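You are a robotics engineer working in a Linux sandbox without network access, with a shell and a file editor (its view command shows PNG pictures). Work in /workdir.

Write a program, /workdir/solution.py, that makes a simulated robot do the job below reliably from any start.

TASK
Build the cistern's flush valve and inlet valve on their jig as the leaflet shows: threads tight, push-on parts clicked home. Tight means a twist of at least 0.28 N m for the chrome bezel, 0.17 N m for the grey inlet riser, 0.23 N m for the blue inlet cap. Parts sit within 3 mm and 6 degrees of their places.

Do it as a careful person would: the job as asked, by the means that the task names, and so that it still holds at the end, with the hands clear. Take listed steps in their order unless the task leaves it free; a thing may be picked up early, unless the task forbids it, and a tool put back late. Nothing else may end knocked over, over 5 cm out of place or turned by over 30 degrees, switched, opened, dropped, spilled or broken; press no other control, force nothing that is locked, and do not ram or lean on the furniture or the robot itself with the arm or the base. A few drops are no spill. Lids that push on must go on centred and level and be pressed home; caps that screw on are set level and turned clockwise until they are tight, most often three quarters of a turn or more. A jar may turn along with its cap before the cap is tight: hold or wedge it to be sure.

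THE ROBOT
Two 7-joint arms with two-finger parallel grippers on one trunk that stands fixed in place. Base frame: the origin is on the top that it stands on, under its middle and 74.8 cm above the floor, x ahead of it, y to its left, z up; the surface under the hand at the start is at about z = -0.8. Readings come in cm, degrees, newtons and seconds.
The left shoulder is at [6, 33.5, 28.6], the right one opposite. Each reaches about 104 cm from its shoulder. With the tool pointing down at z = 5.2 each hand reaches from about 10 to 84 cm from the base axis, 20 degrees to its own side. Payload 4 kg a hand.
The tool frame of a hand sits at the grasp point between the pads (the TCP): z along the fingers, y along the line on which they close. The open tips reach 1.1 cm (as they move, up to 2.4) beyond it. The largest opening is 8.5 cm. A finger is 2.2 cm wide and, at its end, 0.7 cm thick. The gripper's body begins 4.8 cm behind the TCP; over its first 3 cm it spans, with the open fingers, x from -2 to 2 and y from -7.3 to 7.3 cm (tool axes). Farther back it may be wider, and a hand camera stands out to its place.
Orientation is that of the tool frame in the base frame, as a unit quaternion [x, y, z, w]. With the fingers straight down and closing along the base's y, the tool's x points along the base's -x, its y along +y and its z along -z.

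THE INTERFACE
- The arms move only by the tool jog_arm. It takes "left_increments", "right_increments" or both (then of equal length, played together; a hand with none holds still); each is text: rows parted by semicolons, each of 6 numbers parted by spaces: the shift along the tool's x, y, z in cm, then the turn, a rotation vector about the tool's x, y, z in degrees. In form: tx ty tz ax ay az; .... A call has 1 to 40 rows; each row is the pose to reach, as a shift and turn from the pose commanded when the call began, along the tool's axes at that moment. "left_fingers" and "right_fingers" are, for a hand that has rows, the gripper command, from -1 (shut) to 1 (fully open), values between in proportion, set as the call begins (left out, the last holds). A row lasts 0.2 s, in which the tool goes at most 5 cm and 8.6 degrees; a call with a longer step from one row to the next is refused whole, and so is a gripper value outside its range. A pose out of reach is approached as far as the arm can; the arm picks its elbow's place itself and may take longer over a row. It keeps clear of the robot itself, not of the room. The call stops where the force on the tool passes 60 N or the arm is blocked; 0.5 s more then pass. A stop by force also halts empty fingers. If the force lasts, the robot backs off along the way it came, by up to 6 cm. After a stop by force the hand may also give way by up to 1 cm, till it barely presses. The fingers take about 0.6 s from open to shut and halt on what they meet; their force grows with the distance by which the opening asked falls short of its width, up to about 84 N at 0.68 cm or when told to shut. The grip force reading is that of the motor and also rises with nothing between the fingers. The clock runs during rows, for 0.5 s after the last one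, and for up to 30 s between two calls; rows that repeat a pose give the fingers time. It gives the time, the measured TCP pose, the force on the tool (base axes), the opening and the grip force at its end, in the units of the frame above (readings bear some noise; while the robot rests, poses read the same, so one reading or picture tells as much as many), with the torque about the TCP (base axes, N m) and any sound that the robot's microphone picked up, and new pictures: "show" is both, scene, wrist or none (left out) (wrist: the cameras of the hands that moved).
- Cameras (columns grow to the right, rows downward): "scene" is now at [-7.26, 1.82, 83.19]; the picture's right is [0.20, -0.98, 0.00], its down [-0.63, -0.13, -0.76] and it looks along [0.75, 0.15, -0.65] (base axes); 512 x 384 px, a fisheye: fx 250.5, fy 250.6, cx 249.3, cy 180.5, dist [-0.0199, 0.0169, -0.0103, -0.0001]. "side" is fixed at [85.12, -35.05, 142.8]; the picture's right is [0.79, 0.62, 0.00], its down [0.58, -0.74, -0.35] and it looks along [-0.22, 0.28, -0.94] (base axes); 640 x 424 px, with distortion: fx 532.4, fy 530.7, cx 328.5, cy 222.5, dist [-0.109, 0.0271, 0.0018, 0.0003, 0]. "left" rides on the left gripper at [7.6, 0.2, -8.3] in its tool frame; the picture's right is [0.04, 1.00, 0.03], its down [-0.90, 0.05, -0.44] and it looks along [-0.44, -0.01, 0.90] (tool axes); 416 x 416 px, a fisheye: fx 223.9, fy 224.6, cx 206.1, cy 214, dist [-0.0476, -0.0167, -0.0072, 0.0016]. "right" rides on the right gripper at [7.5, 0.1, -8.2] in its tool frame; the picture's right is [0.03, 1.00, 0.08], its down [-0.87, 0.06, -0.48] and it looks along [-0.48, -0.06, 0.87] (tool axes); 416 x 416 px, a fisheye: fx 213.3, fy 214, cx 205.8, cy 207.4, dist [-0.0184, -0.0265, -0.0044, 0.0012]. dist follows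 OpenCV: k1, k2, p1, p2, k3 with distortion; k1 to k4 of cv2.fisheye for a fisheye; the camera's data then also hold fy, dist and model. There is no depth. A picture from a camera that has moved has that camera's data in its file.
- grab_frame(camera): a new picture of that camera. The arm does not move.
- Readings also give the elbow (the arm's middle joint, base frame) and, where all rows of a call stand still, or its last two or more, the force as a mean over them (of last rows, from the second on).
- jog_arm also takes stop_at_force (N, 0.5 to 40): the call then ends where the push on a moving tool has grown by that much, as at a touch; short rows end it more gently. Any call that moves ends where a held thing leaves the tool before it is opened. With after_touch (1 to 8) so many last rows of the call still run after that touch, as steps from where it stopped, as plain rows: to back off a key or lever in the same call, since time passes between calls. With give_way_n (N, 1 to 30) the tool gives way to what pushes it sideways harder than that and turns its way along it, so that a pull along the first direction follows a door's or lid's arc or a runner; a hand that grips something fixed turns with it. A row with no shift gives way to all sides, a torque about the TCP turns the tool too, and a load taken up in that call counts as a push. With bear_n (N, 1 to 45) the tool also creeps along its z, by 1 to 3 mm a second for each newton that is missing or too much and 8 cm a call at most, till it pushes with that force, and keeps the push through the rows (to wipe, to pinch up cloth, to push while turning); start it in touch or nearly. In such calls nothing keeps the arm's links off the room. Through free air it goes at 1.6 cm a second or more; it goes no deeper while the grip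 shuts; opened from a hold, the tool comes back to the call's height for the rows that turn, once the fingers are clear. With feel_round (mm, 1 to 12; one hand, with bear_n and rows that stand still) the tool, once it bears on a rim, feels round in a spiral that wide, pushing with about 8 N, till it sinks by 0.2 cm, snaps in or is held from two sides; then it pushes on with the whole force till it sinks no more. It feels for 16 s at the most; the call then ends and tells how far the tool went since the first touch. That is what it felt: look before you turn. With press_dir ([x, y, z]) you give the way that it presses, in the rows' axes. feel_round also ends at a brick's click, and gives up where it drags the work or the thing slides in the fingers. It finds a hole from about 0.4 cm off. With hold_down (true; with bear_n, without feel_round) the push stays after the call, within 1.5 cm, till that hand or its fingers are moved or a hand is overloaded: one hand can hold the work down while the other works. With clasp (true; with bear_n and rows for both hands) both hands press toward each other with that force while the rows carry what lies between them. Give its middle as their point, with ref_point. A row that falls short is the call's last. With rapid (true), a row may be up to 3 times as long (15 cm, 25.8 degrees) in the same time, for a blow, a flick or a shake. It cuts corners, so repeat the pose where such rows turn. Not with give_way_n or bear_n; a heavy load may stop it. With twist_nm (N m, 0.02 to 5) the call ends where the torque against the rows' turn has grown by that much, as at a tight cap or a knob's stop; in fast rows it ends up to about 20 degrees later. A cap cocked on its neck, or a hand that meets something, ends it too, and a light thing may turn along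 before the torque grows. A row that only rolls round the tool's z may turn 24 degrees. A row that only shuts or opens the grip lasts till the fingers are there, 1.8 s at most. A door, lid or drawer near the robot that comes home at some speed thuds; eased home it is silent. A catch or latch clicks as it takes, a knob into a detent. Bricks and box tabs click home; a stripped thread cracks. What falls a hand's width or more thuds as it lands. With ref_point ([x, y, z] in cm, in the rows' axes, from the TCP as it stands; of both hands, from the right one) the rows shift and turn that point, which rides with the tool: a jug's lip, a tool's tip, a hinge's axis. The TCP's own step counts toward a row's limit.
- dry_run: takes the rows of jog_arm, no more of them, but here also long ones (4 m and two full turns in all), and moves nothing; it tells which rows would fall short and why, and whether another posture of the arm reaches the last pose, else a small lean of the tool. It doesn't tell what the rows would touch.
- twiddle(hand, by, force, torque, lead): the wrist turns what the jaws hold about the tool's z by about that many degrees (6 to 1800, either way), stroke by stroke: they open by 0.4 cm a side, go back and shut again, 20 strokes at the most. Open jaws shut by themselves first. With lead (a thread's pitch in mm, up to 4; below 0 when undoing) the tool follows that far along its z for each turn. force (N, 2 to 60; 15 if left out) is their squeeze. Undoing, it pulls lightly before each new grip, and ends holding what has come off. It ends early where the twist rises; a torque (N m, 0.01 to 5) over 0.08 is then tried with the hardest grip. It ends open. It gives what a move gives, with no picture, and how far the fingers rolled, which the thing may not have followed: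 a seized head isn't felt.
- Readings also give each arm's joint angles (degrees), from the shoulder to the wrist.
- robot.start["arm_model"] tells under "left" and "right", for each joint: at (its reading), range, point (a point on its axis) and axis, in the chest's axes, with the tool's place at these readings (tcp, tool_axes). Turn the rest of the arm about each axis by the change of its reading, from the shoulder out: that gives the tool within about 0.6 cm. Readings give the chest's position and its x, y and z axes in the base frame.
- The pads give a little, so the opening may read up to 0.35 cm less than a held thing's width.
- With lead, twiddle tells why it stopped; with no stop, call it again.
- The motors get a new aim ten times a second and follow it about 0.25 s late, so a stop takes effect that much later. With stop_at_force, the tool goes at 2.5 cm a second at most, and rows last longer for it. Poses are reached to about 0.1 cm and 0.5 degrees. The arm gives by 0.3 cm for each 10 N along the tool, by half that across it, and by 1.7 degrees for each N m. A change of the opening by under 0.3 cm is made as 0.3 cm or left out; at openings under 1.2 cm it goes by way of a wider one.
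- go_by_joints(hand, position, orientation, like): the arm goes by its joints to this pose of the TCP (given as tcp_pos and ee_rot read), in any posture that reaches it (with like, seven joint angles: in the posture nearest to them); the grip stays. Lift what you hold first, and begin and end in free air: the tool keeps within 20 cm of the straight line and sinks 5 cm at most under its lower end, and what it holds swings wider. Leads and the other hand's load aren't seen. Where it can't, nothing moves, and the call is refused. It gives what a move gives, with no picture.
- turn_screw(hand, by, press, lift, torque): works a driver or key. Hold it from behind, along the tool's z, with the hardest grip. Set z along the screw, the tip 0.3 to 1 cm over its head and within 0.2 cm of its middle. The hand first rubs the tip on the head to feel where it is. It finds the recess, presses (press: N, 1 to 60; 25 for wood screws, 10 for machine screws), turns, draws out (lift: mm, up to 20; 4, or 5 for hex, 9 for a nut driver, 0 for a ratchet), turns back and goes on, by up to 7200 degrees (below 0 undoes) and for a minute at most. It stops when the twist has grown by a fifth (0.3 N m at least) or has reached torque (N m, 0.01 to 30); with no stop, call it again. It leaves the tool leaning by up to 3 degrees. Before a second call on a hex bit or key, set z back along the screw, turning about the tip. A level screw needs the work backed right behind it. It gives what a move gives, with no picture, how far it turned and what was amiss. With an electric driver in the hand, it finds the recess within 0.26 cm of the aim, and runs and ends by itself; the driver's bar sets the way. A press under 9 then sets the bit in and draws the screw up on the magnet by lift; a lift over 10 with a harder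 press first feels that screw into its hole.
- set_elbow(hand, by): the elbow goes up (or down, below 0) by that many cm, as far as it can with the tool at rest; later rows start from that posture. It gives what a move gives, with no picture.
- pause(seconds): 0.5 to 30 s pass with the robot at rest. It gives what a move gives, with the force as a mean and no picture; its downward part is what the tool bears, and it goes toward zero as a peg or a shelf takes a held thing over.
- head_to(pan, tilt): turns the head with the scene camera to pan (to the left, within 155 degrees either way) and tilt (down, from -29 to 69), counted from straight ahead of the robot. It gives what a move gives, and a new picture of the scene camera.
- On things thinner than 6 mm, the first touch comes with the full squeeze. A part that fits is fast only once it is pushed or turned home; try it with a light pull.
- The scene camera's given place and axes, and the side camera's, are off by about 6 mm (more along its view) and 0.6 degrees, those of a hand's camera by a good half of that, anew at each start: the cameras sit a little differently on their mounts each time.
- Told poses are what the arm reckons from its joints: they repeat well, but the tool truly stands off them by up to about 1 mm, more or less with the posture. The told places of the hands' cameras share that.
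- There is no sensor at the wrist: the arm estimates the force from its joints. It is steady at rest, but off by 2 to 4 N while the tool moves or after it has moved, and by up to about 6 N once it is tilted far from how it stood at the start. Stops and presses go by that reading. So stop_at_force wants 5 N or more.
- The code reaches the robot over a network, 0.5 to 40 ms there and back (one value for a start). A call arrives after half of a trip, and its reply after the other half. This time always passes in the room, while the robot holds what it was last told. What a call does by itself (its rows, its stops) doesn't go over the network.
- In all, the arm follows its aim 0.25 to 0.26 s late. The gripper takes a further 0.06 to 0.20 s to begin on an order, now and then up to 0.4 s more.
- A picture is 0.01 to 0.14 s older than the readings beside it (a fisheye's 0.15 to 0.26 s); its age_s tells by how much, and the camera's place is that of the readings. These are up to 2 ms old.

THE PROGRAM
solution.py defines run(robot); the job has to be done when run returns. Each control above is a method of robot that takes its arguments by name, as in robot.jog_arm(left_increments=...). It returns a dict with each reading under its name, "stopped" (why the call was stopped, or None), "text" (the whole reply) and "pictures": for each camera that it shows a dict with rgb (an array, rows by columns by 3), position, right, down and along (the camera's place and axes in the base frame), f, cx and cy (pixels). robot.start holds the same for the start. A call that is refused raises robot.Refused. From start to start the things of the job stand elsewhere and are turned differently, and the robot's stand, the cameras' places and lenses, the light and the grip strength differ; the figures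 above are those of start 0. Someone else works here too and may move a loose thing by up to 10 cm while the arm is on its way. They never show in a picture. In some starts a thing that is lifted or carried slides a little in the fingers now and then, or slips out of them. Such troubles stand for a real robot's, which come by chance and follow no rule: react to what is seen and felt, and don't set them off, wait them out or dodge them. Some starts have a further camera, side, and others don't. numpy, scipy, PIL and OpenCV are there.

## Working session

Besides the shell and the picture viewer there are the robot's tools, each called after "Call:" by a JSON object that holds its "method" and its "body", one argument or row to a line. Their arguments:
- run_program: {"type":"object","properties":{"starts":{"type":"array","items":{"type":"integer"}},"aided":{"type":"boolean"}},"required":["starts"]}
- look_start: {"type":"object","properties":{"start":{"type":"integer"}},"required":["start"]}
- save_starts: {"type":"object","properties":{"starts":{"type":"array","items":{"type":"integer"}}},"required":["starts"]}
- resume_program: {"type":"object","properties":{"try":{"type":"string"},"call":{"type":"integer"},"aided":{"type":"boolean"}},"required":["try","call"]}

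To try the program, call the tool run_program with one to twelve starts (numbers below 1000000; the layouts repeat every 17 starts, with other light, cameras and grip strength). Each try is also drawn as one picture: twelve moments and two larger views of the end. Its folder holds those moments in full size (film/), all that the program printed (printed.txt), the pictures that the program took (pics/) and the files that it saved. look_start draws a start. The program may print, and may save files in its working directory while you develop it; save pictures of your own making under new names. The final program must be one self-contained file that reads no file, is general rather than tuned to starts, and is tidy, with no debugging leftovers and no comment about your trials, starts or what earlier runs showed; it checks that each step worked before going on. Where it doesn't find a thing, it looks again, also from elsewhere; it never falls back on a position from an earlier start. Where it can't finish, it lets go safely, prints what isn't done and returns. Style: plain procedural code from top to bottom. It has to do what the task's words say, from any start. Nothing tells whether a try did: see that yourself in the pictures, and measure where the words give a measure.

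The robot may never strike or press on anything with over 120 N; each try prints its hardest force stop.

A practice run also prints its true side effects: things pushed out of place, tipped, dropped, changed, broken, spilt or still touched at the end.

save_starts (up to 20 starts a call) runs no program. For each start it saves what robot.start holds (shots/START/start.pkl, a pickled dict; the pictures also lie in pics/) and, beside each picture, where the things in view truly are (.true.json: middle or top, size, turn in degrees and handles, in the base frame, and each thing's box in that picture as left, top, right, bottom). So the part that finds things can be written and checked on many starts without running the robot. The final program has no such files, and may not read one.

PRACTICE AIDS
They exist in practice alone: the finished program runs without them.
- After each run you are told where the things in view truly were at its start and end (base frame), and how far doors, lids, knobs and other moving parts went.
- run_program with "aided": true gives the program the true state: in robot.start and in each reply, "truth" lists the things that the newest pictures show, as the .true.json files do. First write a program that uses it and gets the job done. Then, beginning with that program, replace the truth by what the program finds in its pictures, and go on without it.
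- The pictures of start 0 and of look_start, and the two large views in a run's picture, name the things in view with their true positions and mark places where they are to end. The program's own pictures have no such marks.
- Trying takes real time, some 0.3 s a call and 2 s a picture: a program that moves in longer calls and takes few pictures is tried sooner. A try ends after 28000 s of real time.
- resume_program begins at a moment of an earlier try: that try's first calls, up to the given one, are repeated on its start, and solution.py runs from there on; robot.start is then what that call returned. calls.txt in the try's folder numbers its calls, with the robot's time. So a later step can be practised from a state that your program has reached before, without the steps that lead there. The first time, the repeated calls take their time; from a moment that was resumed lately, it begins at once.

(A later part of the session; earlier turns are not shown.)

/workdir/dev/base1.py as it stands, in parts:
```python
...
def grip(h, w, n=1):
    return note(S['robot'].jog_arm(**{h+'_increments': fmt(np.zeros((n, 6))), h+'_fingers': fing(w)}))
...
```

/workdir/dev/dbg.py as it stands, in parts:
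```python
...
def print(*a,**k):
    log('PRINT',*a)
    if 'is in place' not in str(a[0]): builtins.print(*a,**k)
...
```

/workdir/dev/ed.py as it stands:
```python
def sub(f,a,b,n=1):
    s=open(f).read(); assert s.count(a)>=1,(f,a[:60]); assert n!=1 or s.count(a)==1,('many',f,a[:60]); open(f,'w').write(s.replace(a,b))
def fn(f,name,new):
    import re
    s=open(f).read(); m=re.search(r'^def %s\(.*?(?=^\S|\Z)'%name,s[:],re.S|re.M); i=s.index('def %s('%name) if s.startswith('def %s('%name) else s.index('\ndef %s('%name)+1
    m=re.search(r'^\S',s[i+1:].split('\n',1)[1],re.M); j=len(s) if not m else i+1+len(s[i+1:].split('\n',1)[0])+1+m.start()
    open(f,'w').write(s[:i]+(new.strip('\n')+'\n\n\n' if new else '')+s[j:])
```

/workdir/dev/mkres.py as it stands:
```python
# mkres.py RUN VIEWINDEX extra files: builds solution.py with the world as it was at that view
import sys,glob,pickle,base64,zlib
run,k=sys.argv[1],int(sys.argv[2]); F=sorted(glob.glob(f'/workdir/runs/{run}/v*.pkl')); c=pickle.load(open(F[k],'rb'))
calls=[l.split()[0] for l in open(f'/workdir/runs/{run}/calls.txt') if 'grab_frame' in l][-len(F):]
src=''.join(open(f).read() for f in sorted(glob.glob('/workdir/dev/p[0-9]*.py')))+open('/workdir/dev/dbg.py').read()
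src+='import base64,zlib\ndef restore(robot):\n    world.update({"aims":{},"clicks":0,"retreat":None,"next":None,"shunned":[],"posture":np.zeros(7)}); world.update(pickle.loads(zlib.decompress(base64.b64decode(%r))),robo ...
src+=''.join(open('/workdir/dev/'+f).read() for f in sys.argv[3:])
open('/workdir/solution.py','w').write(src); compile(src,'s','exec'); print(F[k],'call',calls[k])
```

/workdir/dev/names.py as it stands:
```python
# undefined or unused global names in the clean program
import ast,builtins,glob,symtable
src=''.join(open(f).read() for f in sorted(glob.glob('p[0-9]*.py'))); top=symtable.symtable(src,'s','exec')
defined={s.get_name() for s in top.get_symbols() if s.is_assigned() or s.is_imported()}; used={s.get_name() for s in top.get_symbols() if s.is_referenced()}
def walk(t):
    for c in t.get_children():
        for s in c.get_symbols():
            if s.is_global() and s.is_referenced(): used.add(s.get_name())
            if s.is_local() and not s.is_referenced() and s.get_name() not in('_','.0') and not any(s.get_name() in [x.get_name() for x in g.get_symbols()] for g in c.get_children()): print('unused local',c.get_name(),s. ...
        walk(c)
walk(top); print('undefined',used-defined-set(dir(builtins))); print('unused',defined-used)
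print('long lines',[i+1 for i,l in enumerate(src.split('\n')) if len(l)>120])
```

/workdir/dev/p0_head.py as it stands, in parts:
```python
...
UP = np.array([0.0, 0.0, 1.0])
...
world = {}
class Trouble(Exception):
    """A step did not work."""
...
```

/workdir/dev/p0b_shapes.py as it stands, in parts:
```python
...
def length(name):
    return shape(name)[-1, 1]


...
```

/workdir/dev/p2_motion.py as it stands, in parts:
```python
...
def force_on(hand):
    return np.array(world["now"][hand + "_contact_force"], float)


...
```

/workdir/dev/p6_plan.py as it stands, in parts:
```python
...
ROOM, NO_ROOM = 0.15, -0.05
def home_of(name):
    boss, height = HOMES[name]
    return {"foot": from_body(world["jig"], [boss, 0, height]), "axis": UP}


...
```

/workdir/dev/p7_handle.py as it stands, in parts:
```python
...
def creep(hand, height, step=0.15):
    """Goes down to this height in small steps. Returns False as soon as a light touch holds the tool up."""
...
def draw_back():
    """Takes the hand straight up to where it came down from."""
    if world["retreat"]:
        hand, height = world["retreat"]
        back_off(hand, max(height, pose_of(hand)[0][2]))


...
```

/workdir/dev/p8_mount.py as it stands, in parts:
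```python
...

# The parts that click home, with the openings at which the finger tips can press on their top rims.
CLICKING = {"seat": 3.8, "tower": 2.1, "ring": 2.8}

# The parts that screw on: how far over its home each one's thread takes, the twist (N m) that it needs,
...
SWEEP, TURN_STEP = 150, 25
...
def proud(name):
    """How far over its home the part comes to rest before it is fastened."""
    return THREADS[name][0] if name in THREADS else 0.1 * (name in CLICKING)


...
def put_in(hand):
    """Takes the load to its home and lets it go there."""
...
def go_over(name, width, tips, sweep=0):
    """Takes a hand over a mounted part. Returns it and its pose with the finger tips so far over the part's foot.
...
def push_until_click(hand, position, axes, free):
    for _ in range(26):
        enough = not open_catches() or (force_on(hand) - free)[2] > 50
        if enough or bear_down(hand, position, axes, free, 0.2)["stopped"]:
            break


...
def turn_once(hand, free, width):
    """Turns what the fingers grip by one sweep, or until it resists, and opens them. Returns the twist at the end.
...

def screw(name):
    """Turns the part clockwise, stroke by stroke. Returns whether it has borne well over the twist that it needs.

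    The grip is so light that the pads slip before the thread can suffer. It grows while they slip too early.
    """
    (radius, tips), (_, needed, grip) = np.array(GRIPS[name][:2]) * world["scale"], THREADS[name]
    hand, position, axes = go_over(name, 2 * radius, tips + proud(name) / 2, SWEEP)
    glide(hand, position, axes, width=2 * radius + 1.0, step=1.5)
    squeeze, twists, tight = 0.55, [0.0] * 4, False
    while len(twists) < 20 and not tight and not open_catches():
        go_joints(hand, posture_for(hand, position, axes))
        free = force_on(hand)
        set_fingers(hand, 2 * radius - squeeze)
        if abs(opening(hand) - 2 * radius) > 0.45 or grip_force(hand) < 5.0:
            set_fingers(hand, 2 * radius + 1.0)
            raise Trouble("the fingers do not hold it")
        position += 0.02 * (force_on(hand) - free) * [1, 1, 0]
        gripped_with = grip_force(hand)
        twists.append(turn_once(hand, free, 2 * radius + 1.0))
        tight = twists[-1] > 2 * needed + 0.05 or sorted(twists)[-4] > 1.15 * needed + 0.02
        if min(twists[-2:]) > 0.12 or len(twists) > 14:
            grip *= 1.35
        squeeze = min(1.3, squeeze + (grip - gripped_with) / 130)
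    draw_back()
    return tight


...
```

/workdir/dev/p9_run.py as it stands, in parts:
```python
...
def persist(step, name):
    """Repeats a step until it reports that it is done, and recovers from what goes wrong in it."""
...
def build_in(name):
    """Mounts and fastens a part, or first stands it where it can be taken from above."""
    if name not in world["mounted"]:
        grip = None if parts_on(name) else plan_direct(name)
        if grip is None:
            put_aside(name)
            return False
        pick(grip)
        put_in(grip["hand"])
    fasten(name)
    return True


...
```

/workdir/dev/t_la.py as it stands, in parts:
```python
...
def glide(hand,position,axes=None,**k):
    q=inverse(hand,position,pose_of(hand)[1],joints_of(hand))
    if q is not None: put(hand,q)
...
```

```bash
cd /workdir/runs; for s in 1015 1016 1017 1018 1019 1020; do echo == $s; grep -n -m1 -B9 -A4 "pop" 044_start$s/log.txt | cut -c1-190; done
```

```text
== 1015
537-   glide<screw<fasten t701 l [51.95  5.89 16.81]  F [ 1.4 -0.2  3.3] Tz-0.02 w 6.04 0.0 e[-3  1 -5]  
538-   go_joints<screw<fasten<fas t702 l [51.95  5.88 16.86]  F [ 1.  -0.4  3.9] Tz-0.03 w 6.04 0.0 e[-3  0  0]  
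539-   set_fingers<screw<fasten<f t703 l [51.99  5.82 16.89]  F [ 2.5 -1.1  3.5] Tz-0.04 w 5.02 32.0 e[ 1 -6  3]  
540-   bear_down<turn_once<screw t704 l [52.    5.81 16.88]  F [0.9 0.4 8. ] Tz-0.05 w 5.02 31.8 e[-2 -5 32]  
541-   bear_down<turn_once<screw t704 l [52.    5.82 16.88]  F [ 0.5  0.2 12.7] Tz-0.05 w 5.02 32.6 e[-1 -6 57]  
542-   go_joints<turn_once<screw< t706 l [52.02  5.78 16.87]  F [-0.3 -0.9 12.8] Tz0.15 w 5.02 32.2 e[  1 -10  56]  
543-   go_joints<turn_once<screw< t708 l [52.01  5.71 16.87]  F [ 0.4 -0.1 11.3] Tz-0.02 w 5.02 32.2 e[  0 -17  56]  
544-   go_joints<turn_once<screw< t710 l [51.99  5.69 16.86]  F [ 1.1 -2.4 10.9] Tz0.05 w 5.02 32.3 e[ -2 -19  55]  
545-   go_joints<turn_once<screw< t712 l [51.95  5.66 16.85]  F [ 0.2 -2.6 10.7] Tz0.09 w 5.02 32.3 e[ -6 -22  54]  
546:   go_joints<turn_once<screw< t714 l [51.95  5.7  16.82]  F [-2.2 -2.  10.6] Tz0.12 w 4.98 32.1 e[ -6 -18  51]  HEARD pop
547-   turn_once<screw<fasten t715 l [51.93  5.71 16.82]  F [-0.6 -2.2  7.2] Tz0.12 w 4.98 32.0 e[ -5 -10  31]  
548-   set_fingers<turn_once<scre t716 l [51.91  5.74 16.83]  F [ 0.2 -0.6  1.6] Tz0.11 w 6.08 0.2 e[-7 -7 32]  HEARD snap
549-   go_joints<screw<fasten<fas t723 l [51.98  5.83 16.86]  F [ 1.6 -1.3  0.2] Tz0.00 w 6.08 0.1 e[-3 -3  0]  
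550-   set_fingers<screw<fasten<f t724 l [51.98  5.84 16.87]  F [ 1.4 -1.   0.5] Tz0.00 w 5.05 29.7 e[-3 -2  1]  
== 1016
668-   wait<look<go_over<screw<fa t998 r [ 46.73 -12.35  22.03]  F [-0.5 -1.6  2.1] Tz0.01 w 8.47 0.0 e[-2  1 -2]  
669- home bezel [0.01 0.   0.  ] score 0.56
670-   glide<screw<fasten t999 r [ 46.77 -12.4   17.28]  F [-0.2 -0.7  1.2] Tz0.09 w 6.19 0.0 e[ 1 -4 -2]  
671-   go_joints<screw<fasten<fas t1000 r [ 46.78 -12.39  17.33]  F [-0.1 -0.6  1.3] Tz0.09 w 6.19 0.0 e[ 2 -3  3]  
672-   set_fingers<screw<fasten<f t1001 r [ 46.74 -12.37  17.39]  F [-0.2 -1.3  3.8] Tz0.07 w 5.09 35.8 e[-2 -1  9]  
673-   bear_down<turn_once<screw t1002 r [ 46.75 -12.36  17.38]  F [-1.7 -2.1  9. ] Tz0.08 w 5.09 35.6 e[-1  2 38]  
674-   bear_down<turn_once<screw t1002 r [ 46.75 -12.36  17.38]  F [-2.8 -2.6 13.3] Tz0.07 w 5.09 34.8 e[ 4  6 63]  
675-   go_joints<turn_once<screw< t1004 r [ 46.76 -12.36  17.37]  F [-4.6 -2.9 13.5] Tz0.02 w 5.09 34.9 e[ 5  6 62]  
676-   go_joints<turn_once<screw< t1006 r [ 46.76 -12.37  17.36]  F [-2.6 -1.4 12.2] Tz0.08 w 5.09 35.4 e[ 5  5 61]  
677:   go_joints<turn_once<screw< t1008 r [ 46.79 -12.35  17.31]  F [-4.  -2.8 11.5] Tz0.06 w 5.09 36.0 e[ 8  7 56]  HEARD pop
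678-   turn_once<screw<fasten t1009 r [ 46.79 -12.37  17.31]  F [-2.7 -1.9  7.7] Tz0.05 w 5.09 35.5 e[ 5  2 33]  
679-   set_fingers<turn_once<scre t1011 r [ 46.77 -12.35  17.31]  F [-1.4 -1.6  0.1] Tz0.07 w 6.16 0.1 e[ 3  4 33]  HEARD snap
680-   go_joints<screw<fasten<fas t1015 r [ 46.76 -12.34  17.29]  F [-0.9 -0.8 -0.2] Tz0.07 w 6.16 0.0 e[ 0  3 -1]  
681-   set_fingers<screw<fasten<f t1016 r [ 46.74 -12.33  17.33]  F [-1.  -1.1  0.4] Tz0.05 w 5.09 21.6 e[-2  4  3]  
== 1017
529-   wait<look<go_over<screw<fa t713 r [44.17 -7.55 22.15]  F [ 0.2 -1.1 -0.3] Tz0.03 w 8.51 0.1 e[ 1  3 -1]  
530- home bezel [-0.02  0.06 -0.  ] score 0.55
531-   glide<screw<fasten t715 r [44.14 -7.54 17.31]  F [-1.  -0.3  0.3] Tz0.01 w 6.34 0.1 e[ 1 -2 -5]  
532-   go_joints<screw<fasten<fas t715 r [44.13 -7.55 17.36]  F [-1.6  0.3  1.1] Tz0.05 w 6.34 0.1 e[ 0 -3  0]  
533-   set_fingers<screw<fasten<f t716 r [44.16 -7.54 17.39]  F [-0.9  0.5  1.6] Tz0.13 w 5.18 36.5 e[ 3 -2  3]  
534-   bear_down<turn_once<screw t717 r [44.17 -7.53 17.38]  F [-2.2 -0.3  6.9] Tz0.13 w 5.18 36.4 e[ 2 -2 32]  
535-   bear_down<turn_once<screw t718 r [44.18 -7.52 17.38]  F [-2.6 -1.3 12.6] Tz0.16 w 5.18 36.1 e[ 5  1 57]  
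536-   go_joints<turn_once<screw< t720 r [44.19 -7.51 17.37]  F [-0.9 -3.5 11.5] Tz-0.03 w 5.18 36.4 e[ 6  2 56]  
537-   go_joints<turn_once<screw< t722 r [44.22 -7.53 17.36]  F [-1.4 -1.6  8.3] Tz0.06 w 5.18 36.7 e[ 9  0 55]  
538:   go_joints<turn_once<screw< t724 r [44.22 -7.49 17.33]  F [ 2.6 -1.   8.8] Tz0.05 w 5.18 36.4 e[ 9  4 52]  HEARD pop
539-   turn_once<screw<fasten t725 r [44.21 -7.48 17.33]  F [ 3.2 -1.5  5.4] Tz0.03 w 5.18 36.0 e[ 5  4 31]  
540-   set_fingers<turn_once<scre t727 r [44.18 -7.48 17.33]  F [ 1.6 -0.1  0.5] Tz0.07 w 6.34 0.3 e[ 2  4 31]  HEARD snap
541-   go_joints<screw<fasten<fas t731 r [44.11 -7.48 17.34]  F [-0.8 -0.5 -0.4] Tz-0.10 w 6.34 0.1 e[-4  3 -2]  
542-   set_fingers<screw<fasten<f t732 r [44.12 -7.48 17.35]  F [-0.8 -0.5 -0.3] Tz-0.09 w 5.28 28.4 e[-3  3 -1]  
== 1018
517-   go_joints<route<travel<go_ t696 l [47.46 -4.79 22.49]  F [3.  2.4 1.6] Tz-0.02 w 8.51 0.1 e[1 4 1]  
518-   wait<look<go_over<screw<fa t697 l [47.46 -4.8  22.49]  F [3.  2.3 1.6] Tz-0.02 w 8.51 0.1 e[1 3 1]  
519- home bezel [ 0.07 -0.01 -0.  ] score 0.57
520-   glide<screw<fasten t699 l [47.5  -4.84 17.68]  F [ 0.7  2.4 -0.1] Tz-0.01 w 6.33 0.0 e[-2  0  1]  
521-   go_joints<screw<fasten<fas t699 l [47.5  -4.84 17.71]  F [ 0.7  2.4 -0.2] Tz-0.01 w 6.33 0.1 e[-2  0  4]  
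522-   set_fingers<screw<fasten<f t701 l [47.5  -4.85 17.72]  F [0.6 2.3 0.1] Tz0.01 w 5.25 32.1 e[-2 -1  5]  
523-   bear_down<turn_once<screw t701 l [47.51 -4.85 17.72]  F [-0.2  3.1  4.6] Tz0.02 w 5.25 31.6 e[-1  0 35]  
524-   bear_down<turn_once<screw t702 l [47.52 -4.86 17.72]  F [-1.4  4.   9.5] Tz0.03 w 5.25 31.7 e[ 3 -3 60]  
525-   go_joints<turn_once<screw< t704 l [47.52 -4.88 17.71]  F [-1.6  3.8  9. ] Tz0.05 w 5.25 31.9 e[ 3 -5 59]  
526:   go_joints<turn_once<screw< t706 l [47.55 -4.91 17.69]  F [-0.7  4.4  9.6] Tz-0.03 w 5.25 31.5 e[ 6 -8 57]  HEARD pop
527-   turn_once<screw<fasten t707 l [47.55 -4.91 17.69]  F [0.4 3.5 5.2] Tz-0.07 w 5.25 31.7 e[ 4 -5 34]  
528-   set_fingers<turn_once<scre t708 l [47.55 -4.92 17.69]  F [1.4 2.2 0. ] Tz-0.07 w 6.36 0.1 e[ 4 -6 34]  HEARD snap
529-   go_joints<screw<fasten<fas t711 l [47.51 -4.87 17.71]  F [0.5 0.4 0.5] Tz-0.01 w 6.36 0.0 e[-1 -2  4]  
530-   set_fingers<screw<fasten<f t713 l [47.49 -4.86 17.68]  F [0.5 0.5 0.6] Tz-0.03 w 5.22 18.8 e[-3 -1  1]  
== 1019
541-   go_joints<turn_once<screw< t716 r [33.38 -8.32 16.96]  F [ 0.  -2.2  9.8] Tz0.14 w 5.12 33.8 e[11 -1 50]  
542-   turn_once<screw<fasten t717 r [33.39 -8.34 16.96]  F [-1.  -0.7  5.7] Tz0.13 w 5.12 33.7 e[ 7 -3 30]  
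543-   set_fingers<turn_once<scre t719 r [33.38 -8.35 16.96]  F [-0.2  0.4 -1.3] Tz0.10 w 6.19 0.1 e[ 6 -4 30]  
544-   go_joints<screw<fasten<fas t723 r [33.34 -8.35 16.99]  F [ 0.6 -0.9 -0.7] Tz-0.06 w 6.19 0.1 e[ 0 -2  1]  
545-   go_joints<screw<fasten<fas t728 r [33.34 -8.29 16.94]  F [ 0.7  0.9 -1.8] Tz0.02 w 6.19 0.0 e[ 4 -2 -7]  
546-   set_fingers<screw<fasten<f t729 r [33.34 -8.3  17.04]  F [ 1.3 -0.4  2.4] Tz-0.03 w 5.16 33.1 e[ 4 -3  3]  
547-   bear_down<turn_once<screw t729 r [33.35 -8.3  17.04]  F [ 0.6 -1.1  6.8] Tz-0.02 w 5.16 33.5 e[ 3  1 33]  
548-   bear_down<turn_once<screw t730 r [33.36 -8.31 17.04]  F [-0.6 -1.1 13.2] Tz-0.03 w 5.16 33.4 e[ 5  5 58]  
549-   go_joints<turn_once<screw< t732 r [33.37 -8.31 17.03]  F [-1.5 -1.6 13.1] Tz0.03 w 5.16 33.7 e[ 6  5 57]  
550:   go_joints<turn_once<screw< t734 r [33.37 -8.28 17.  ]  F [-1.1 -1.7 11.2] Tz0.15 w 5.16 34.2 e[ 6  8 54]  HEARD pop
551-   turn_once<screw<fasten t735 r [33.38 -8.28 17.  ]  F [-1.9 -1.1  7.3] Tz0.13 w 5.16 33.0 e[ 5  5 33]  
552-   set_fingers<turn_once<scre t736 r [33.35 -8.29 17.01]  F [ 0.4 -1.3 -1.7] Tz0.11 w 6.17 0.1 e[ 2  4 34]  HEARD snap
553-   go_joints<screw<fasten<fas t740 r [33.36 -8.28 16.99]  F [-0.1 -0.7 -1.8] Tz0.28 w 6.17 0.1 e[ 4  2 -2]  
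554-   set_fingers<screw<fasten<f t741 r [33.32 -8.29 17.  ]  F [-1.9 -1.  -0.4] Tz0.22 w 5.16 26.5 e[ 0  1 -1]  
== 1020
517-   go_joints<turn_once<screw< t697 l [53.45  5.55 17.01]  F [-1.7  1.4  5.4] Tz-0.06 w 5.19 26.9 e[ 5 -4 44]  
518-   turn_once<screw<fasten t698 l [53.47  5.55 17.01]  F [-2.4  1.2  4.1] Tz-0.06 w 5.19 27.0 e[ 5 -2 26]  
519-   set_fingers<turn_once<scre t700 l [53.46  5.56 17.  ]  F [-1.7  0.6 -1. ] Tz-0.09 w 6.29 0.0 e[ 4 -1 25]  
520-   go_joints<screw<fasten<fas t704 l [53.46  5.58 17.07]  F [-0.5  0.4 -0.8] Tz-0.20 w 6.29 0.0 e[ 1 -1  1]  
521-   go_joints<screw<fasten<fas t709 l [53.4   5.56 17.11]  F [-1.  -0.8  0.5] Tz-0.02 w 6.29 0.1 e[-4 -1 -1]  
522-   set_fingers<screw<fasten<f t710 l [53.43  5.52 17.13]  F [-0.8 -0.7  0.3] Tz-0.18 w 5.12 19.7 e[-1 -5  1]  
523-   bear_down<turn_once<screw t711 l [53.44  5.51 17.13]  F [-1.9  0.   4.9] Tz-0.18 w 5.12 19.7 e[ 0 -6 31]  
524-   bear_down<turn_once<screw t711 l [53.44  5.52 17.13]  F [-2.2 -0.6  8.1] Tz-0.18 w 5.12 20.3 e[ 3 -8 56]  
525-   go_joints<turn_once<screw< t713 l [53.43  5.53 17.11]  F [-1.6  0.   7.5] Tz-0.15 w 5.12 19.7 e[ 2 -7 54]  
526:   go_joints<turn_once<screw< t715 l [53.51  5.56 17.08]  F [-2.1  2.3  7.9] Tz-0.17 w 5.12 19.9 e[10 -4 51]  HEARD pop
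527-   turn_once<screw<fasten t716 l [53.51  5.56 17.08]  F [-2.2  1.6  5.7] Tz-0.10 w 5.12 19.4 e[ 6 -2 30]  
528-   set_fingers<turn_once<scre t718 l [53.51  5.55 17.08]  F [-0.5  0.7  0.6] Tz-0.09 w 6.29 0.1 e[ 6 -3 30]  HEARD snap
529-   go_joints<screw<fasten<fas t721 l [53.5   5.54 17.12]  F [-0.9  0.   0.2] Tz-0.19 w 6.29 0.2 e[ 6 -3  0]  
530-   set_fingers<screw<fasten<f t723 l [53.5   5.54 17.11]  F [-0.8  0.   0.5] Tz-0.21 w 5.19 24.2 e[ 6 -3 -1]  
```

```bash
cd /workdir/dev; cat p7_handle.py; cat ed.py; sed -n 546,600p /workdir/runs/044_start1015/log.txt | cut -c1-150
```

```text
# ---------------------------------------------------------------- picking up and setting down

def held_part(hand):
    load, (position, axes) = world["held"][hand], pose_of(hand)
    return {"foot": position + axes @ load["foot"], "axis": axes @ load["axis"]}


def holding(load, part, axes):
    """The pose nearest to these axes in which the tool has the load at the part's place."""
    axes = swing(axes @ load["axis"], part["axis"]) @ axes
    return part["foot"] - axes @ load["foot"], axes


def creep(hand, height, step=0.15):
    """Goes down to this height in small steps. Returns False as soon as a light touch holds the tool up."""
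    while aim_of(hand)[0][2] > height + 0.01:
        reply = shift(hand, -min(step, aim_of(hand)[0][2] - height) * UP)
        if reply["stopped"] or pose_of(hand)[0][2] > aim_of(hand)[0][2] + 0.13:
            return False
    return True


def back_off(hand, height):
    """Goes straight up to this height. A touch shifts the arm's aim, so it is taken afresh from the readings."""
    shift(hand, (height - aim_of(hand)[0][2]) * UP, step=1.5)
    world["aims"][hand] = None


def draw_back():
    """Takes the hand straight up to where it came down from."""
    if world["retreat"]:
        hand, height = world["retreat"]
        back_off(hand, max(height, pose_of(hand)[0][2]))


def lower(hand, position, axes=None, force=7.0):
    """Goes down to a pose or until something is in the way. Returns by how much it fell short."""
    glide(hand, position, axes, step=1.0, stop_at_force=force)
    return pose_of(hand)[0][2] - position[2]


def sight(name, views):
    """The loose part's place as close views show it, starting from where it is thought to be."""
    images, screens = [likeness(view, name) for view in views], screens_for(name)
    return polish(name, rate(name, world["parts"][name], views, images, screens), views, images, screens)


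def sight_load(hand, view, carried=True):
    """Measures in a picture how the load sits in the fingers. Once carried, it may have slid or turned in them.

    The gasket is pulled out of round and centres itself on the fingers.
    """
    load, (position, axes) = world["held"][hand], pose_of(hand)
    if load["name"] == "gasket":
        load["foot"][:2] = 0.0
        return 1.0
    body, pose = body_of(load["name"]), pose_from(held_part(hand))
    pads = position + (tip_reach(load["width"]) - 0.6) * axes[:, 2]
    best = fit([view], body, pose, (0.1, 0.1, 0.02, 0.2, 0.3, 0.2, 0), frame=axes, pivot=pads)
    best_score = edge_score([view], body, best)
    slides = itertools.product((-0.5, 0, 0.5), (0, 0.5), (-7, 0, 7))
    for x, z, turn in slides if carried and load["name"] not in RUBBER else ():
        guess = (pads + axes @ [x, 0, z] + turned(turn * axes[:, 1]) @ (pose[0] - pads),
                 turned(turn * axes[:, 1]) @ pose[1], pose[2])
        guess = fit([view], body, guess, (0.3, 0.1, 0.3, 0.5, 3, 0.5, 0), frame=axes, pivot=pads,
                    reaches=(6, 4, 3, 2, 1.5))
        score = 0.72 * edge_score([view], body, guess) - 0.002 * angle_between(guess[1][:, 2], pose[1][:, 2])
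        if score > best_score:
            best, best_score = guess, score
    load.update(in_tool({"foot": best[0], "axis": best[1][:, 2]}, position, axes))
    load["lost"] = load["name"] in RUBBER and best_score < 0.22
    return best_score


def grips_load(hand):
    load = world["held"][hand]
    firm = load["name"] in RUBBER or grip_force(hand) > 5.0
    return firm and abs(opening(hand) - load["width"] + 0.1) < 0.4 and not load.get("lost")


def check_grip(hand):
    if not grips_load(hand):
        raise Trouble("the fingers do not hold the %s" % world["held"][hand]["name"])


def pick(grip):
    """Takes a part up, after a look at it from just above."""
    hand, load = grip["hand"], dict(grip["load"])
    name = world["handled"] = load["name"]
    set_fingers(hand, max(grip["width"], 3.5))
    travel(hand, grip["position"] + grip["rise"] * UP, grip["axes"])
    expected, part = world["parts"][name], sight(name, [look(hand)])
    if part["score"] < 0.25:
        raise Trouble("the %s is not where it was" % name)
    world["parts"][name] = part
    if np.linalg.norm(part["foot"] - expected["foot"]) > 1.0 or angle_between(part["axis"], expected["axis"]) > 12:
        raise Trouble("the %s lies otherwise than it seemed" % name)
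    position, axes = holding(load, part, grip["axes"])
    glide(hand, position + (grip["rise"] - 2.0) * UP, axes, width=grip["width"], hold=1)
    feel_ground = name in RUBBER and part["axis"] @ axes[:, 2] < -0.999
    if lower(hand, position + 0.15 * feel_ground * UP, axes) > 0.2:
        raise Trouble("something is in the fingers' way at the %s" % name)
    if feel_ground:
        creep(hand, position[2] - 0.9)
        part["foot"][2] = pose_of(hand)[0][2] - tip_reach(opening(hand))
        position[2] = part["foot"][2] + tip_reach(load["width"] - GRIPS[name][3]) - 0.06 * (name == "gasket")
        glide(hand, position, axes)
    set_fingers(hand, load["width"] - GRIPS[name][3])
    world["held"][hand] = dict(load, **in_tool(part, *pose_of(hand)))
    world["held"][hand]["foot"][1] = 0.0
    sight_load(hand, look(hand), carried=False)
    check_grip(hand)
    del world["parts"][name]
    shift(hand, grip["rise"] * UP, step=1.5)
    check_grip(hand)


def release(hand, width, rise):
    """Opens the fingers and goes up. The part is noted where it was let go."""
    name, part = world["held"][hand]["name"], held_part(hand)
    del world["held"][hand]
    world["parts"][name] = part
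    set_fingers(hand, width)
    shift(hand, rise * UP, step=1.5)


def set_down(hand, tilt):
    """Puts the load on a free spot of the bench, its axis so far from upright."""
    load = world["held"][hand]
    name = load["name"]
    down = plan_setting_down(hand, load, tilt, free_spots(name))
    if down is None:
        raise Trouble("there is no place for the %s" % name)
    axis = down["axes"] @ load["axis"]
    place = {"foot": resting(name, down["spot"], axis), "axis": axis}
    travel(hand, down["position"] + down["rise"] * UP, down["axes"])
    glide(hand, down["position"] + 2.0 * UP, down["axes"], step=1.5)
    sight_load(hand, look(hand))
    check_grip(hand)
    if name in LIMP:
        # A limp ring clings to a pad's edge, unless the upright fingers' tips go down past it to the bench.
        load.update(axis=-UP, foot=np.r_[load["foot"][:2], tip_reach(opening(hand)) - 0.1])
    position, axes = holding(load, place, down["axes"])
    glide(hand, position + 0.9 * UP, axes)
    lower(hand, position - 0.1 * UP, axes, 5.0)
    release(hand, down["width"], down["rise"])
    world["parts"][name] = {"foot": resting(name, place["foot"], UP), "axis": UP} if tilt < 45 else place


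def hindrances(name):
    """The loose neighbours without which a hand would get at the part."""
    present, here = world["parts"], middle_of(name, world["parts"][name])
    neighbours = sorted(set(loose_parts()) - {name}, key=lambda n: np.linalg.norm(middle_of(n, present[n]) - here))[:4]
    for count in range(1, len(neighbours) + 1):
        world["parts"] = {n: part for n, part in present.items() if n not in neighbours[:count]}
        free = plan_direct(name) or plan_transfer(name)
        world["parts"] = present
        if free:
            return neighbours[:count][::-1]
    return []


def first_transfer(names):
    return next(filter(None, (plan_transfer(name) for name in names if not parts_on(name))), None)


def put_aside(name):
    """One step toward having the part stand free: moves it to a free spot, or else what is in the way."""
    grip = None
    for room in (ROOM, NO_ROOM):
        world["room"] = room
        grip = grip or first_transfer([name] + parts_on(name)) or first_transfer(hindrances(name))
    world["room"] = ROOM
    if grip is None:
        world["handled"] = (parts_on(name) + [name])[0]
        raise Trouble("no hand can get at the %s" % world["handled"])
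    pick(grip)
    set_down(grip["hand"], grip["tilt"])


def sub(f,a,b,n=1):
    s=open(f).read(); assert s.count(a)>=1,(f,a[:60]); assert n!=1 or s.count(a)==1,('many',f,a[:60]); open(f,'w').write(s.replace(a,b))
def fn(f,name,new):
    import re
    s=open(f).read(); m=re.search(r'^def %s\(.*?(?=^\S|\Z)'%name,s[:],re.S|re.M); i=s.index('def %s('%name) if s.startswith('def %s('%name) else s.index('\ndef %s('%name)+1
    m=re.search(r'^\S',s[i+1:].split('\n',1)[1],re.M); j=len(s) if not m else i+1+len(s[i+1:].split('\n',1)[0])+1+m.start()
    open(f,'w').write(s[:i]+(new.strip('\n')+'\n\n\n' if new else '')+s[j:])
   go_joints<turn_once<screw< t714 l [51.95  5.7  16.82]  F [-2.2 -2.  10.6] Tz0.12 w 4.98 32.1 e[ -6 -18  51]  HEARD pop
   turn_once<screw<fasten t715 l [51.93  5.71 16.82]  F [-0.6 -2.2  7.2] Tz0.12 w 4.98 32.0 e[ -5 -10  31]  
   set_fingers<turn_once<scre t716 l [51.91  5.74 16.83]  F [ 0.2 -0.6  1.6] Tz0.11 w 6.08 0.2 e[-7 -7 32]  HEARD snap
   go_joints<screw<fasten<fas t723 l [51.98  5.83 16.86]  F [ 1.6 -1.3  0.2] Tz0.00 w 6.08 0.1 e[-3 -3  0]  
   set_fingers<screw<fasten<f t724 l [51.98  5.84 16.87]  F [ 1.4 -1.   0.5] Tz0.00 w 5.05 29.7 e[-3 -2  1]  
   bear_down<turn_once<screw t725 l [51.99  5.83 16.87]  F [ 0.4 -0.5  5.4] Tz0.01 w 5.05 29.7 e[-1 -4 31]  
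   bear_down<turn_once<screw t726 l [51.99  5.85 16.87]  F [ 0.2 -0.9  8.3] Tz0.02 w 5.05 29.7 e[ 2 -5 56]  
   go_joints<turn_once<screw< t728 l [52.    5.8  16.86]  F [0.  0.3 9.6] Tz0.05 w 5.05 28.7 e[  3 -10  55]  
   go_joints<turn_once<screw< t730 l [52.    5.73 16.84]  F [-0.4 -0.5  9.4] Tz0.03 w 5.05 29.4 e[  3 -17  53]  
   go_joints<turn_once<screw< t732 l [51.99  5.72 16.82]  F [-0.6 -2.9  8.6] Tz0.11 w 5.05 28.9 e[  2 -18  51]  
   go_joints<turn_once<screw< t734 l [51.95  5.7  16.8 ]  F [-0.1 -2.5 10.3] Tz0.09 w 5.05 29.2 e[ -2 -20  49]  
   go_joints<turn_once<screw< t736 l [51.9   5.69 16.78]  F [-1.2 -3.3 10.3] Tz0.05 w 5.05 29.1 e[ -7 -21  47]  
   go_joints<turn_once<screw< t738 l [51.86  5.69 16.76]  F [-2.7  0.  10.3] Tz0.12 w 5.05 29.5 e[-11 -21  45]  
   turn_once<screw<fasten t738 l [51.86  5.7  16.76]  F [-0.6  0.   7.2] Tz0.10 w 5.05 29.7 e[ -6 -11  27]  
   set_fingers<turn_once<scre t740 l [51.85  5.71 16.77]  F [1.2 0.5 2.1] Tz0.09 w 6.12 0.0 e[ -7 -10  28]  
   go_joints<screw<fasten<fas t744 l [51.93  5.83 16.8 ]  F [ 1.2 -1.4  2.8] Tz0.06 w 6.12 0.0 e[ 1 -1  1]  
   go_joints<screw<fasten<fas t749 l [52.01  5.85 16.84]  F [1.6 0.1 1.1] Tz0.10 w 6.12 0.1 e[ 1 -2 -2]  
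   set_fingers<screw<fasten<f t750 l [52.    5.86 16.86]  F [1.8 0.5 2.1] Tz0.10 w 5.05 29.9 e[ 0 -1  0]  
   bear_down<turn_once<screw t751 l [52.01  5.85 16.86]  F [0.8 1.1 7. ] Tz0.11 w 5.05 29.8 e[ 0 -3 30]  
   bear_down<turn_once<screw t751 l [52.01  5.87 16.86]  F [ 0.7  0.4 10. ] Tz0.12 w 5.05 30.6 e[ 3 -4 55]  
   go_joints<turn_once<screw< t753 l [52.03  5.8  16.83]  F [ 0.   0.4 10.3] Tz0.12 w 5.05 30.5 e[  5 -11  52]  
   go_joints<turn_once<screw< t755 l [52.    5.77 16.82]  F [ 0.8 -1.9  7.5] Tz0.16 w 5.05 30.1 e[  2 -14  51]  
   go_joints<turn_once<screw< t757 l [52.02  5.69 16.83]  F [-1.7 -2.1  8.9] Tz0.01 w 5.05 30.1 e[  4 -22  52]  
   go_joints<turn_once<screw< t759 l [51.97  5.67 16.82]  F [-0.1 -1.7  9.8] Tz-0.01 w 5.05 30.1 e[ -1 -24  51]  
   go_joints<turn_once<screw< t761 l [51.89  5.67 16.77]  F [-3.1 -2.2 11.5] Tz0.00 w 5.05 29.0 e[ -9 -24  46]  
   go_joints<turn_once<screw< t763 l [51.84  5.68 16.76]  F [-1.7 -2.7  9.6] Tz0.06 w 5.05 29.3 e[-14 -23  45]  
   turn_once<screw<fasten t764 l [51.85  5.68 16.79]  F [-0.2 -1.8  6.6] Tz0.04 w 5.05 29.4 e[ -8 -14  30]  
   set_fingers<turn_once<scre t765 l [51.84  5.68 16.79]  F [ 1.3 -0.8  1.6] Tz0.04 w 6.04 0.0 e[ -9 -14  30]  
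   go_joints<screw<fasten<fas t770 l [51.96  5.78 16.83]  F [-0.4 -1.6  1.8] Tz0.01 w 6.04 0.0 e[ 2 -2  0]  
   go_joints<screw<fasten<fas t774 l [52.01  5.87 16.85]  F [ 1.9 -0.4  1.2] Tz0.08 w 6.04 0.1 e[ 0 -1 -1]  
   set_fingers<screw<fasten<f t776 l [52.02  5.87 16.86]  F [ 2.2 -0.6  1.4] Tz0.08 w 4.98 22.9 e[ 1 -1  0]  
   bear_down<turn_once<screw t776 l [52.03  5.86 16.86]  F [1.1 0.  6. ] Tz0.09 w 4.98 23.0 e[ 1 -1 30]  
   bear_down<turn_once<screw t777 l [52.04  5.85 16.86]  F [0.  0.8 9.7] Tz0.08 w 4.98 23.1 e[ 5 -4 55]  
   go_joints<turn_once<screw< t779 l [52.07  5.8  16.88]  F [-1.  -1.3 10.1] Tz0.11 w 4.98 22.9 e[ 8 -9 57]  
   go_joints<turn_once<screw< t781 l [52.05  5.73 16.83]  F [-1.5 -0.6  8.6] Tz0.02 w 4.98 22.9 e[  6 -16  52]  
   go_joints<turn_once<screw< t783 l [52.03  5.69 16.83]  F [-2.  -0.9  9.2] Tz0.11 w 4.98 22.9 e[  4 -20  52]  
   go_joints<turn_once<screw< t785 l [51.98  5.64 16.81]  F [-1.3 -4.2  9.4] Tz0.12 w 4.98 23.1 e[ -1 -25  50]  
   go_joints<turn_once<screw< t787 l [51.89  5.65 16.8 ]  F [-3.2 -0.3 10.5] Tz0.04 w 4.98 22.8 e[-10 -24  49]  
   go_joints<turn_once<screw< t789 l [51.83  5.68 16.78]  F [-1.3 -1.2 10.1] Tz0.10 w 4.98 22.9 e[-16 -21  47]  
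   turn_once<screw<fasten t790 l [51.83  5.67 16.78]  F [-1.5 -0.5  7.2] Tz0.10 w 4.98 22.7 e[ -9 -13  28]  
   set_fingers<turn_once<scre t791 l [51.82  5.65 16.78]  F [2.  0.6 2. ] Tz0.07 w 6.08 0.0 e[-10 -15  28]  
   go_joints<screw<fasten<fas t796 l [51.91  5.75 16.82]  F [1.8 0.2 1.1] Tz0.05 w 6.08 0.1 e[-3 -3 -2]  
   go_joints<screw<fasten<fas t800 l [51.99  5.89 16.85]  F [1.  1.1 3.1] Tz0.02 w 6.08 0.0 e[-2  2 -1]  
   set_fingers<screw<fasten<f t801 l [52.01  5.84 16.88]  F [1.2 0.6 3.1] Tz0.06 w 5.05 25.3 e[ 0 -3  2]  
   bear_down<turn_once<screw t802 l [52.03  5.84 16.87]  F [0.2 1.1 7.8] Tz0.05 w 5.05 26.0 e[ 1 -2 31]  
   bear_down<turn_once<screw t802 l [52.    5.82 16.87]  F [-1.1  1.8 11.1] Tz0.08 w 5.05 25.9 e[ 2 -4 56]  
   go_joints<turn_once<screw< t804 l [52.    5.8  16.86]  F [ 1.  -2.1 10.3] Tz0.03 w 5.05 25.5 e[ 2 -6 55]  
   go_joints<turn_once<screw< t806 l [52.04  5.74 16.84]  F [-1.8 -0.8 11.3] Tz0.07 w 5.05 26.0 e[  6 -12  53]  
   go_joints<turn_once<screw< t808 l [52.02  5.71 16.83]  F [-2.5 -1.1 10.3] Tz0.08 w 5.05 26.1 e[  4 -15  52]  
   go_joints<turn_once<screw< t810 l [51.96  5.68 16.79]  F [-2.5 -0.3 13. ] Tz0.09 w 5.05 25.7 e[ -2 -18  48]  
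   go_joints<turn_once<screw< t812 l [51.9   5.67 16.75]  F [-0.8 -1.6  9.3] Tz0.06 w 5.05 26.5 e[ -8 -19  44]  
   go_joints<turn_once<screw< t814 l [51.86  5.69 16.73]  F [-2.1 -2.2  7.5] Tz0.01 w 5.05 25.2 e[-12 -17  42]  
   turn_once<screw<fasten t815 l [51.85  5.69 16.73]  F [-0.5 -1.9  5.9] Tz-0.02 w 5.05 25.0 e[ -8 -10  25]  
   set_fingers<turn_once<scre t816 l [51.83  5.7  16.77]  F [ 1.3 -0.2  0.3] Tz-0.03 w 6.12 0.0 e[-10  -9  29]  
   go_joints<screw<fasten<fas t821 l [51.92  5.77 16.77]  F [ 1.3 -1.3  0.8] Tz-0.08 w 6.12 0.0 e[-1 -3 -2]  
```

```bash
cd /workdir/dev; mkdir -p bak44; cp p[0-9]*.py bak44/
python3 - <<'E'
from ed import *
fn('p8_mount.py','press','''
def touch_rim(name, sweep=0):
    """Sets the finger tips on a mounted part's top rim. Returns the hand, its pose and the force before the touch."""
    width = RIMS[name] * world["scale"]
    hand, position, axes = go_over(name, width, length(name) + proud(name), sweep)
    glide(hand, position + 2.0 * UP, axes, width=width, hold=2)
    glide(hand, position + 0.5 * UP, axes)
    free = force_on(hand)
    if creep(hand, position[2] - 0.9):
        raise Trouble("the fingers do not meet it")
    return hand, position, axes, free


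def press(name):
    """Presses on the part's rim with the finger tips, harder and harder, until all catches have clicked."""
    hand, position, axes, free = touch_rim(name)
    push_until_click(hand, position, axes, free)
    glide(hand, position + 0.7 * UP, axes, step=0.5)
    draw_back()
''')
sub('p8_mount.py','''# The parts that click home, with the openings at which the finger tips can press on their top rims.
CLICKING = {"seat": 3.8, "tower": 2.1, "ring": 2.8}
''','''# The parts that click home.
CLICKING = ("seat", "tower", "ring")

# The openings at which the finger tips can press on the parts' top rims.
RIMS = {"seat": 3.8, "tower": 2.1, "ring": 2.8, "bezel": 4.3}
''')
sub('p8_mount.py','''def screw(name):
''','''def start_bezel():
    """Starts the bezel's thread under the finger tips. Gripped as its thread takes, it would jerk the tower loose."""
    hand, position, _, free = touch_rim("bezel", SWEEP)
    turn_once(hand, free, None)
    glide(hand, position + 0.7 * UP, step=0.5)
    draw_back()


def screw(name):
''')
sub('p9_run.py','''        put_in(grip["hand"])
''','''        put_in(grip["hand"])
        if name == "bezel":
            start_bezel()
''')
E
cat > r4.py <<'E'
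def run(robot):
    restore(robot); world['room']=ROOM; world['next']='bezel'
    world['parts']['bezel']=home_of('bezel'); world['mounted'].append('bezel'); draw_back()
    start_bezel()
    for n in ('bezel',):
        world['next']=n; persist(build_in,n); print('The bezel is in place')
E
python3 names.py | tail -3
for s in 1015 1016 1017 1018 1019 1020; do ls ../runs/044_start$s | grep bezel | tr '\n' ' '; echo; done
```

```text
undefined set()
unused {'run'}
long lines []
v054_pick-bezel.pkl v055_pick-bezel.pkl v056_putin-bezel.pkl v057_putin-bezel.pkl v058_goover-bezel.pkl v059_goover-bezel.pkl v060_goover-bezel.pkl v061_fasten-bezel.pkl 
v071_pick-bezel.pkl v072_pick-bezel.pkl v073_closeups-bezel.pkl v074_closeups-bezel.pkl v075_closeups-bezel.pkl v076_pick-bezel.pkl v077_pick-bezel.pkl v078_setdown-bezel.pkl v079_pick-bezel.pkl v080_pick-bezel.pkl v081_putin-bezel.pkl v082_putin-bezel.pkl v083_goover-bezel.pkl v084_fasten-bezel.pkl 
v058_pick-bezel.pkl v059_pick-bezel.pkl v060_putin-bezel.pkl v061_putin-bezel.pkl v062_goover-bezel.pkl v063_fasten-bezel.pkl 
v059_pick-bezel.pkl v060_pick-bezel.pkl v061_putin-bezel.pkl v062_putin-bezel.pkl v063_goover-bezel.pkl v064_fasten-bezel.pkl 
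v054_pick-bezel.pkl v055_pick-bezel.pkl v056_putin-bezel.pkl v057_putin-bezel.pkl v058_goover-bezel.pkl v059_fasten-bezel.pkl 
v050_pick-bezel.pkl v051_pick-bezel.pkl v052_setdown-bezel.pkl v053_pick-bezel.pkl v054_pick-bezel.pkl v055_putin-bezel.pkl v056_putin-bezel.pkl v057_goover-bezel.pkl v058_fasten-bezel.pkl 
```

```bash
cd /workdir/dev; python3 mkres.py 044_start1015 57 r4.py
```

```text
/workdir/runs/044_start1015/v057_putin-bezel.pkl call 531
```

Call:
{"method": "resume_program", "body": {
  "try": "044_start1015",
  "call": 531
}}

```text
start 1015: the program ran to its end; ended at 972 s after 160 calls; force stops 0; side effects: none; picture: runs/045_start1015/film.png
truly, at the start (base frame, cm): black base gasket middle [71.4, 30.7, -0.2]; red flush seal middle [98.7, 22.9, -0.2]; white overflow tube middle [52.6, 13.3, 4.3], turned -113.0 degrees; blue float middle [39.0, 9.7, 1.1], turned -65.0 degrees; green centre button middle [68.3, 4.4, 1.8], turned 21.0 degrees; black float cup middle [24.7, 4.1, 1.3], turned 148.0 degrees; yellow inlet filter middle [25.3, -3.4, 1.0], turned -122.0 degrees; orange diaphragm middle [19.5, 23.0, -0.2], turned -111.0 degrees; grey valve seat middle [59.4, 23.3, 1.5], turned -134.0 degrees; white valve tower middle [81.3, 16.2, 2.1], turned -134.0 degrees; chrome bezel middle [53.9, -4.0, 0.4], turned -52.0 degrees; teal ring button middle [84.2, 30.7, 0.1], turned -66.0 degrees; grey inlet riser middle [28.4, -10.4, 7.5], turned -167.0 degrees; blue inlet cap middle [51.3, 25.6, 1.0], turned 60.0 degrees; leaflet middle [60.4, -21.7, 12.4], turned -166.0 degrees
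truly, at the end (base frame, cm): black base gasket middle [51.8, 5.8, 3.0]; red flush seal middle [51.8, 5.8, 4.6]; white overflow tube middle [51.9, 5.7, 8.3], turned -54.0 degrees; blue float middle [52.0, 5.8, 7.0], turned -145.0 degrees; green centre button middle [68.3, 4.4, 1.8], turned 21.0 degrees; black float cup middle [24.7, 4.1, 1.3], turned 148.0 degrees; yellow inlet filter middle [25.3, -3.4, 1.0], turned -122.0 degrees; grey valve seat middle [51.9, 5.6, 2.7], turned 131.0 degrees; white valve tower middle [51.8, 5.7, 9.7], turned 110.0 degrees; chrome bezel middle [51.8, 5.7, 15.0], turned 27.0 degrees; teal ring button middle [84.2, 30.7, 0.1], turned -66.0 degrees; grey inlet riser middle [28.4, -10.4, 7.5], turned -167.0 degrees; blue inlet cap middle [51.3, 25.6, 1.0], turned 60.0 degrees; leaflet middle [60.4, -21.7, 12.4], turned -166.0 degrees
```

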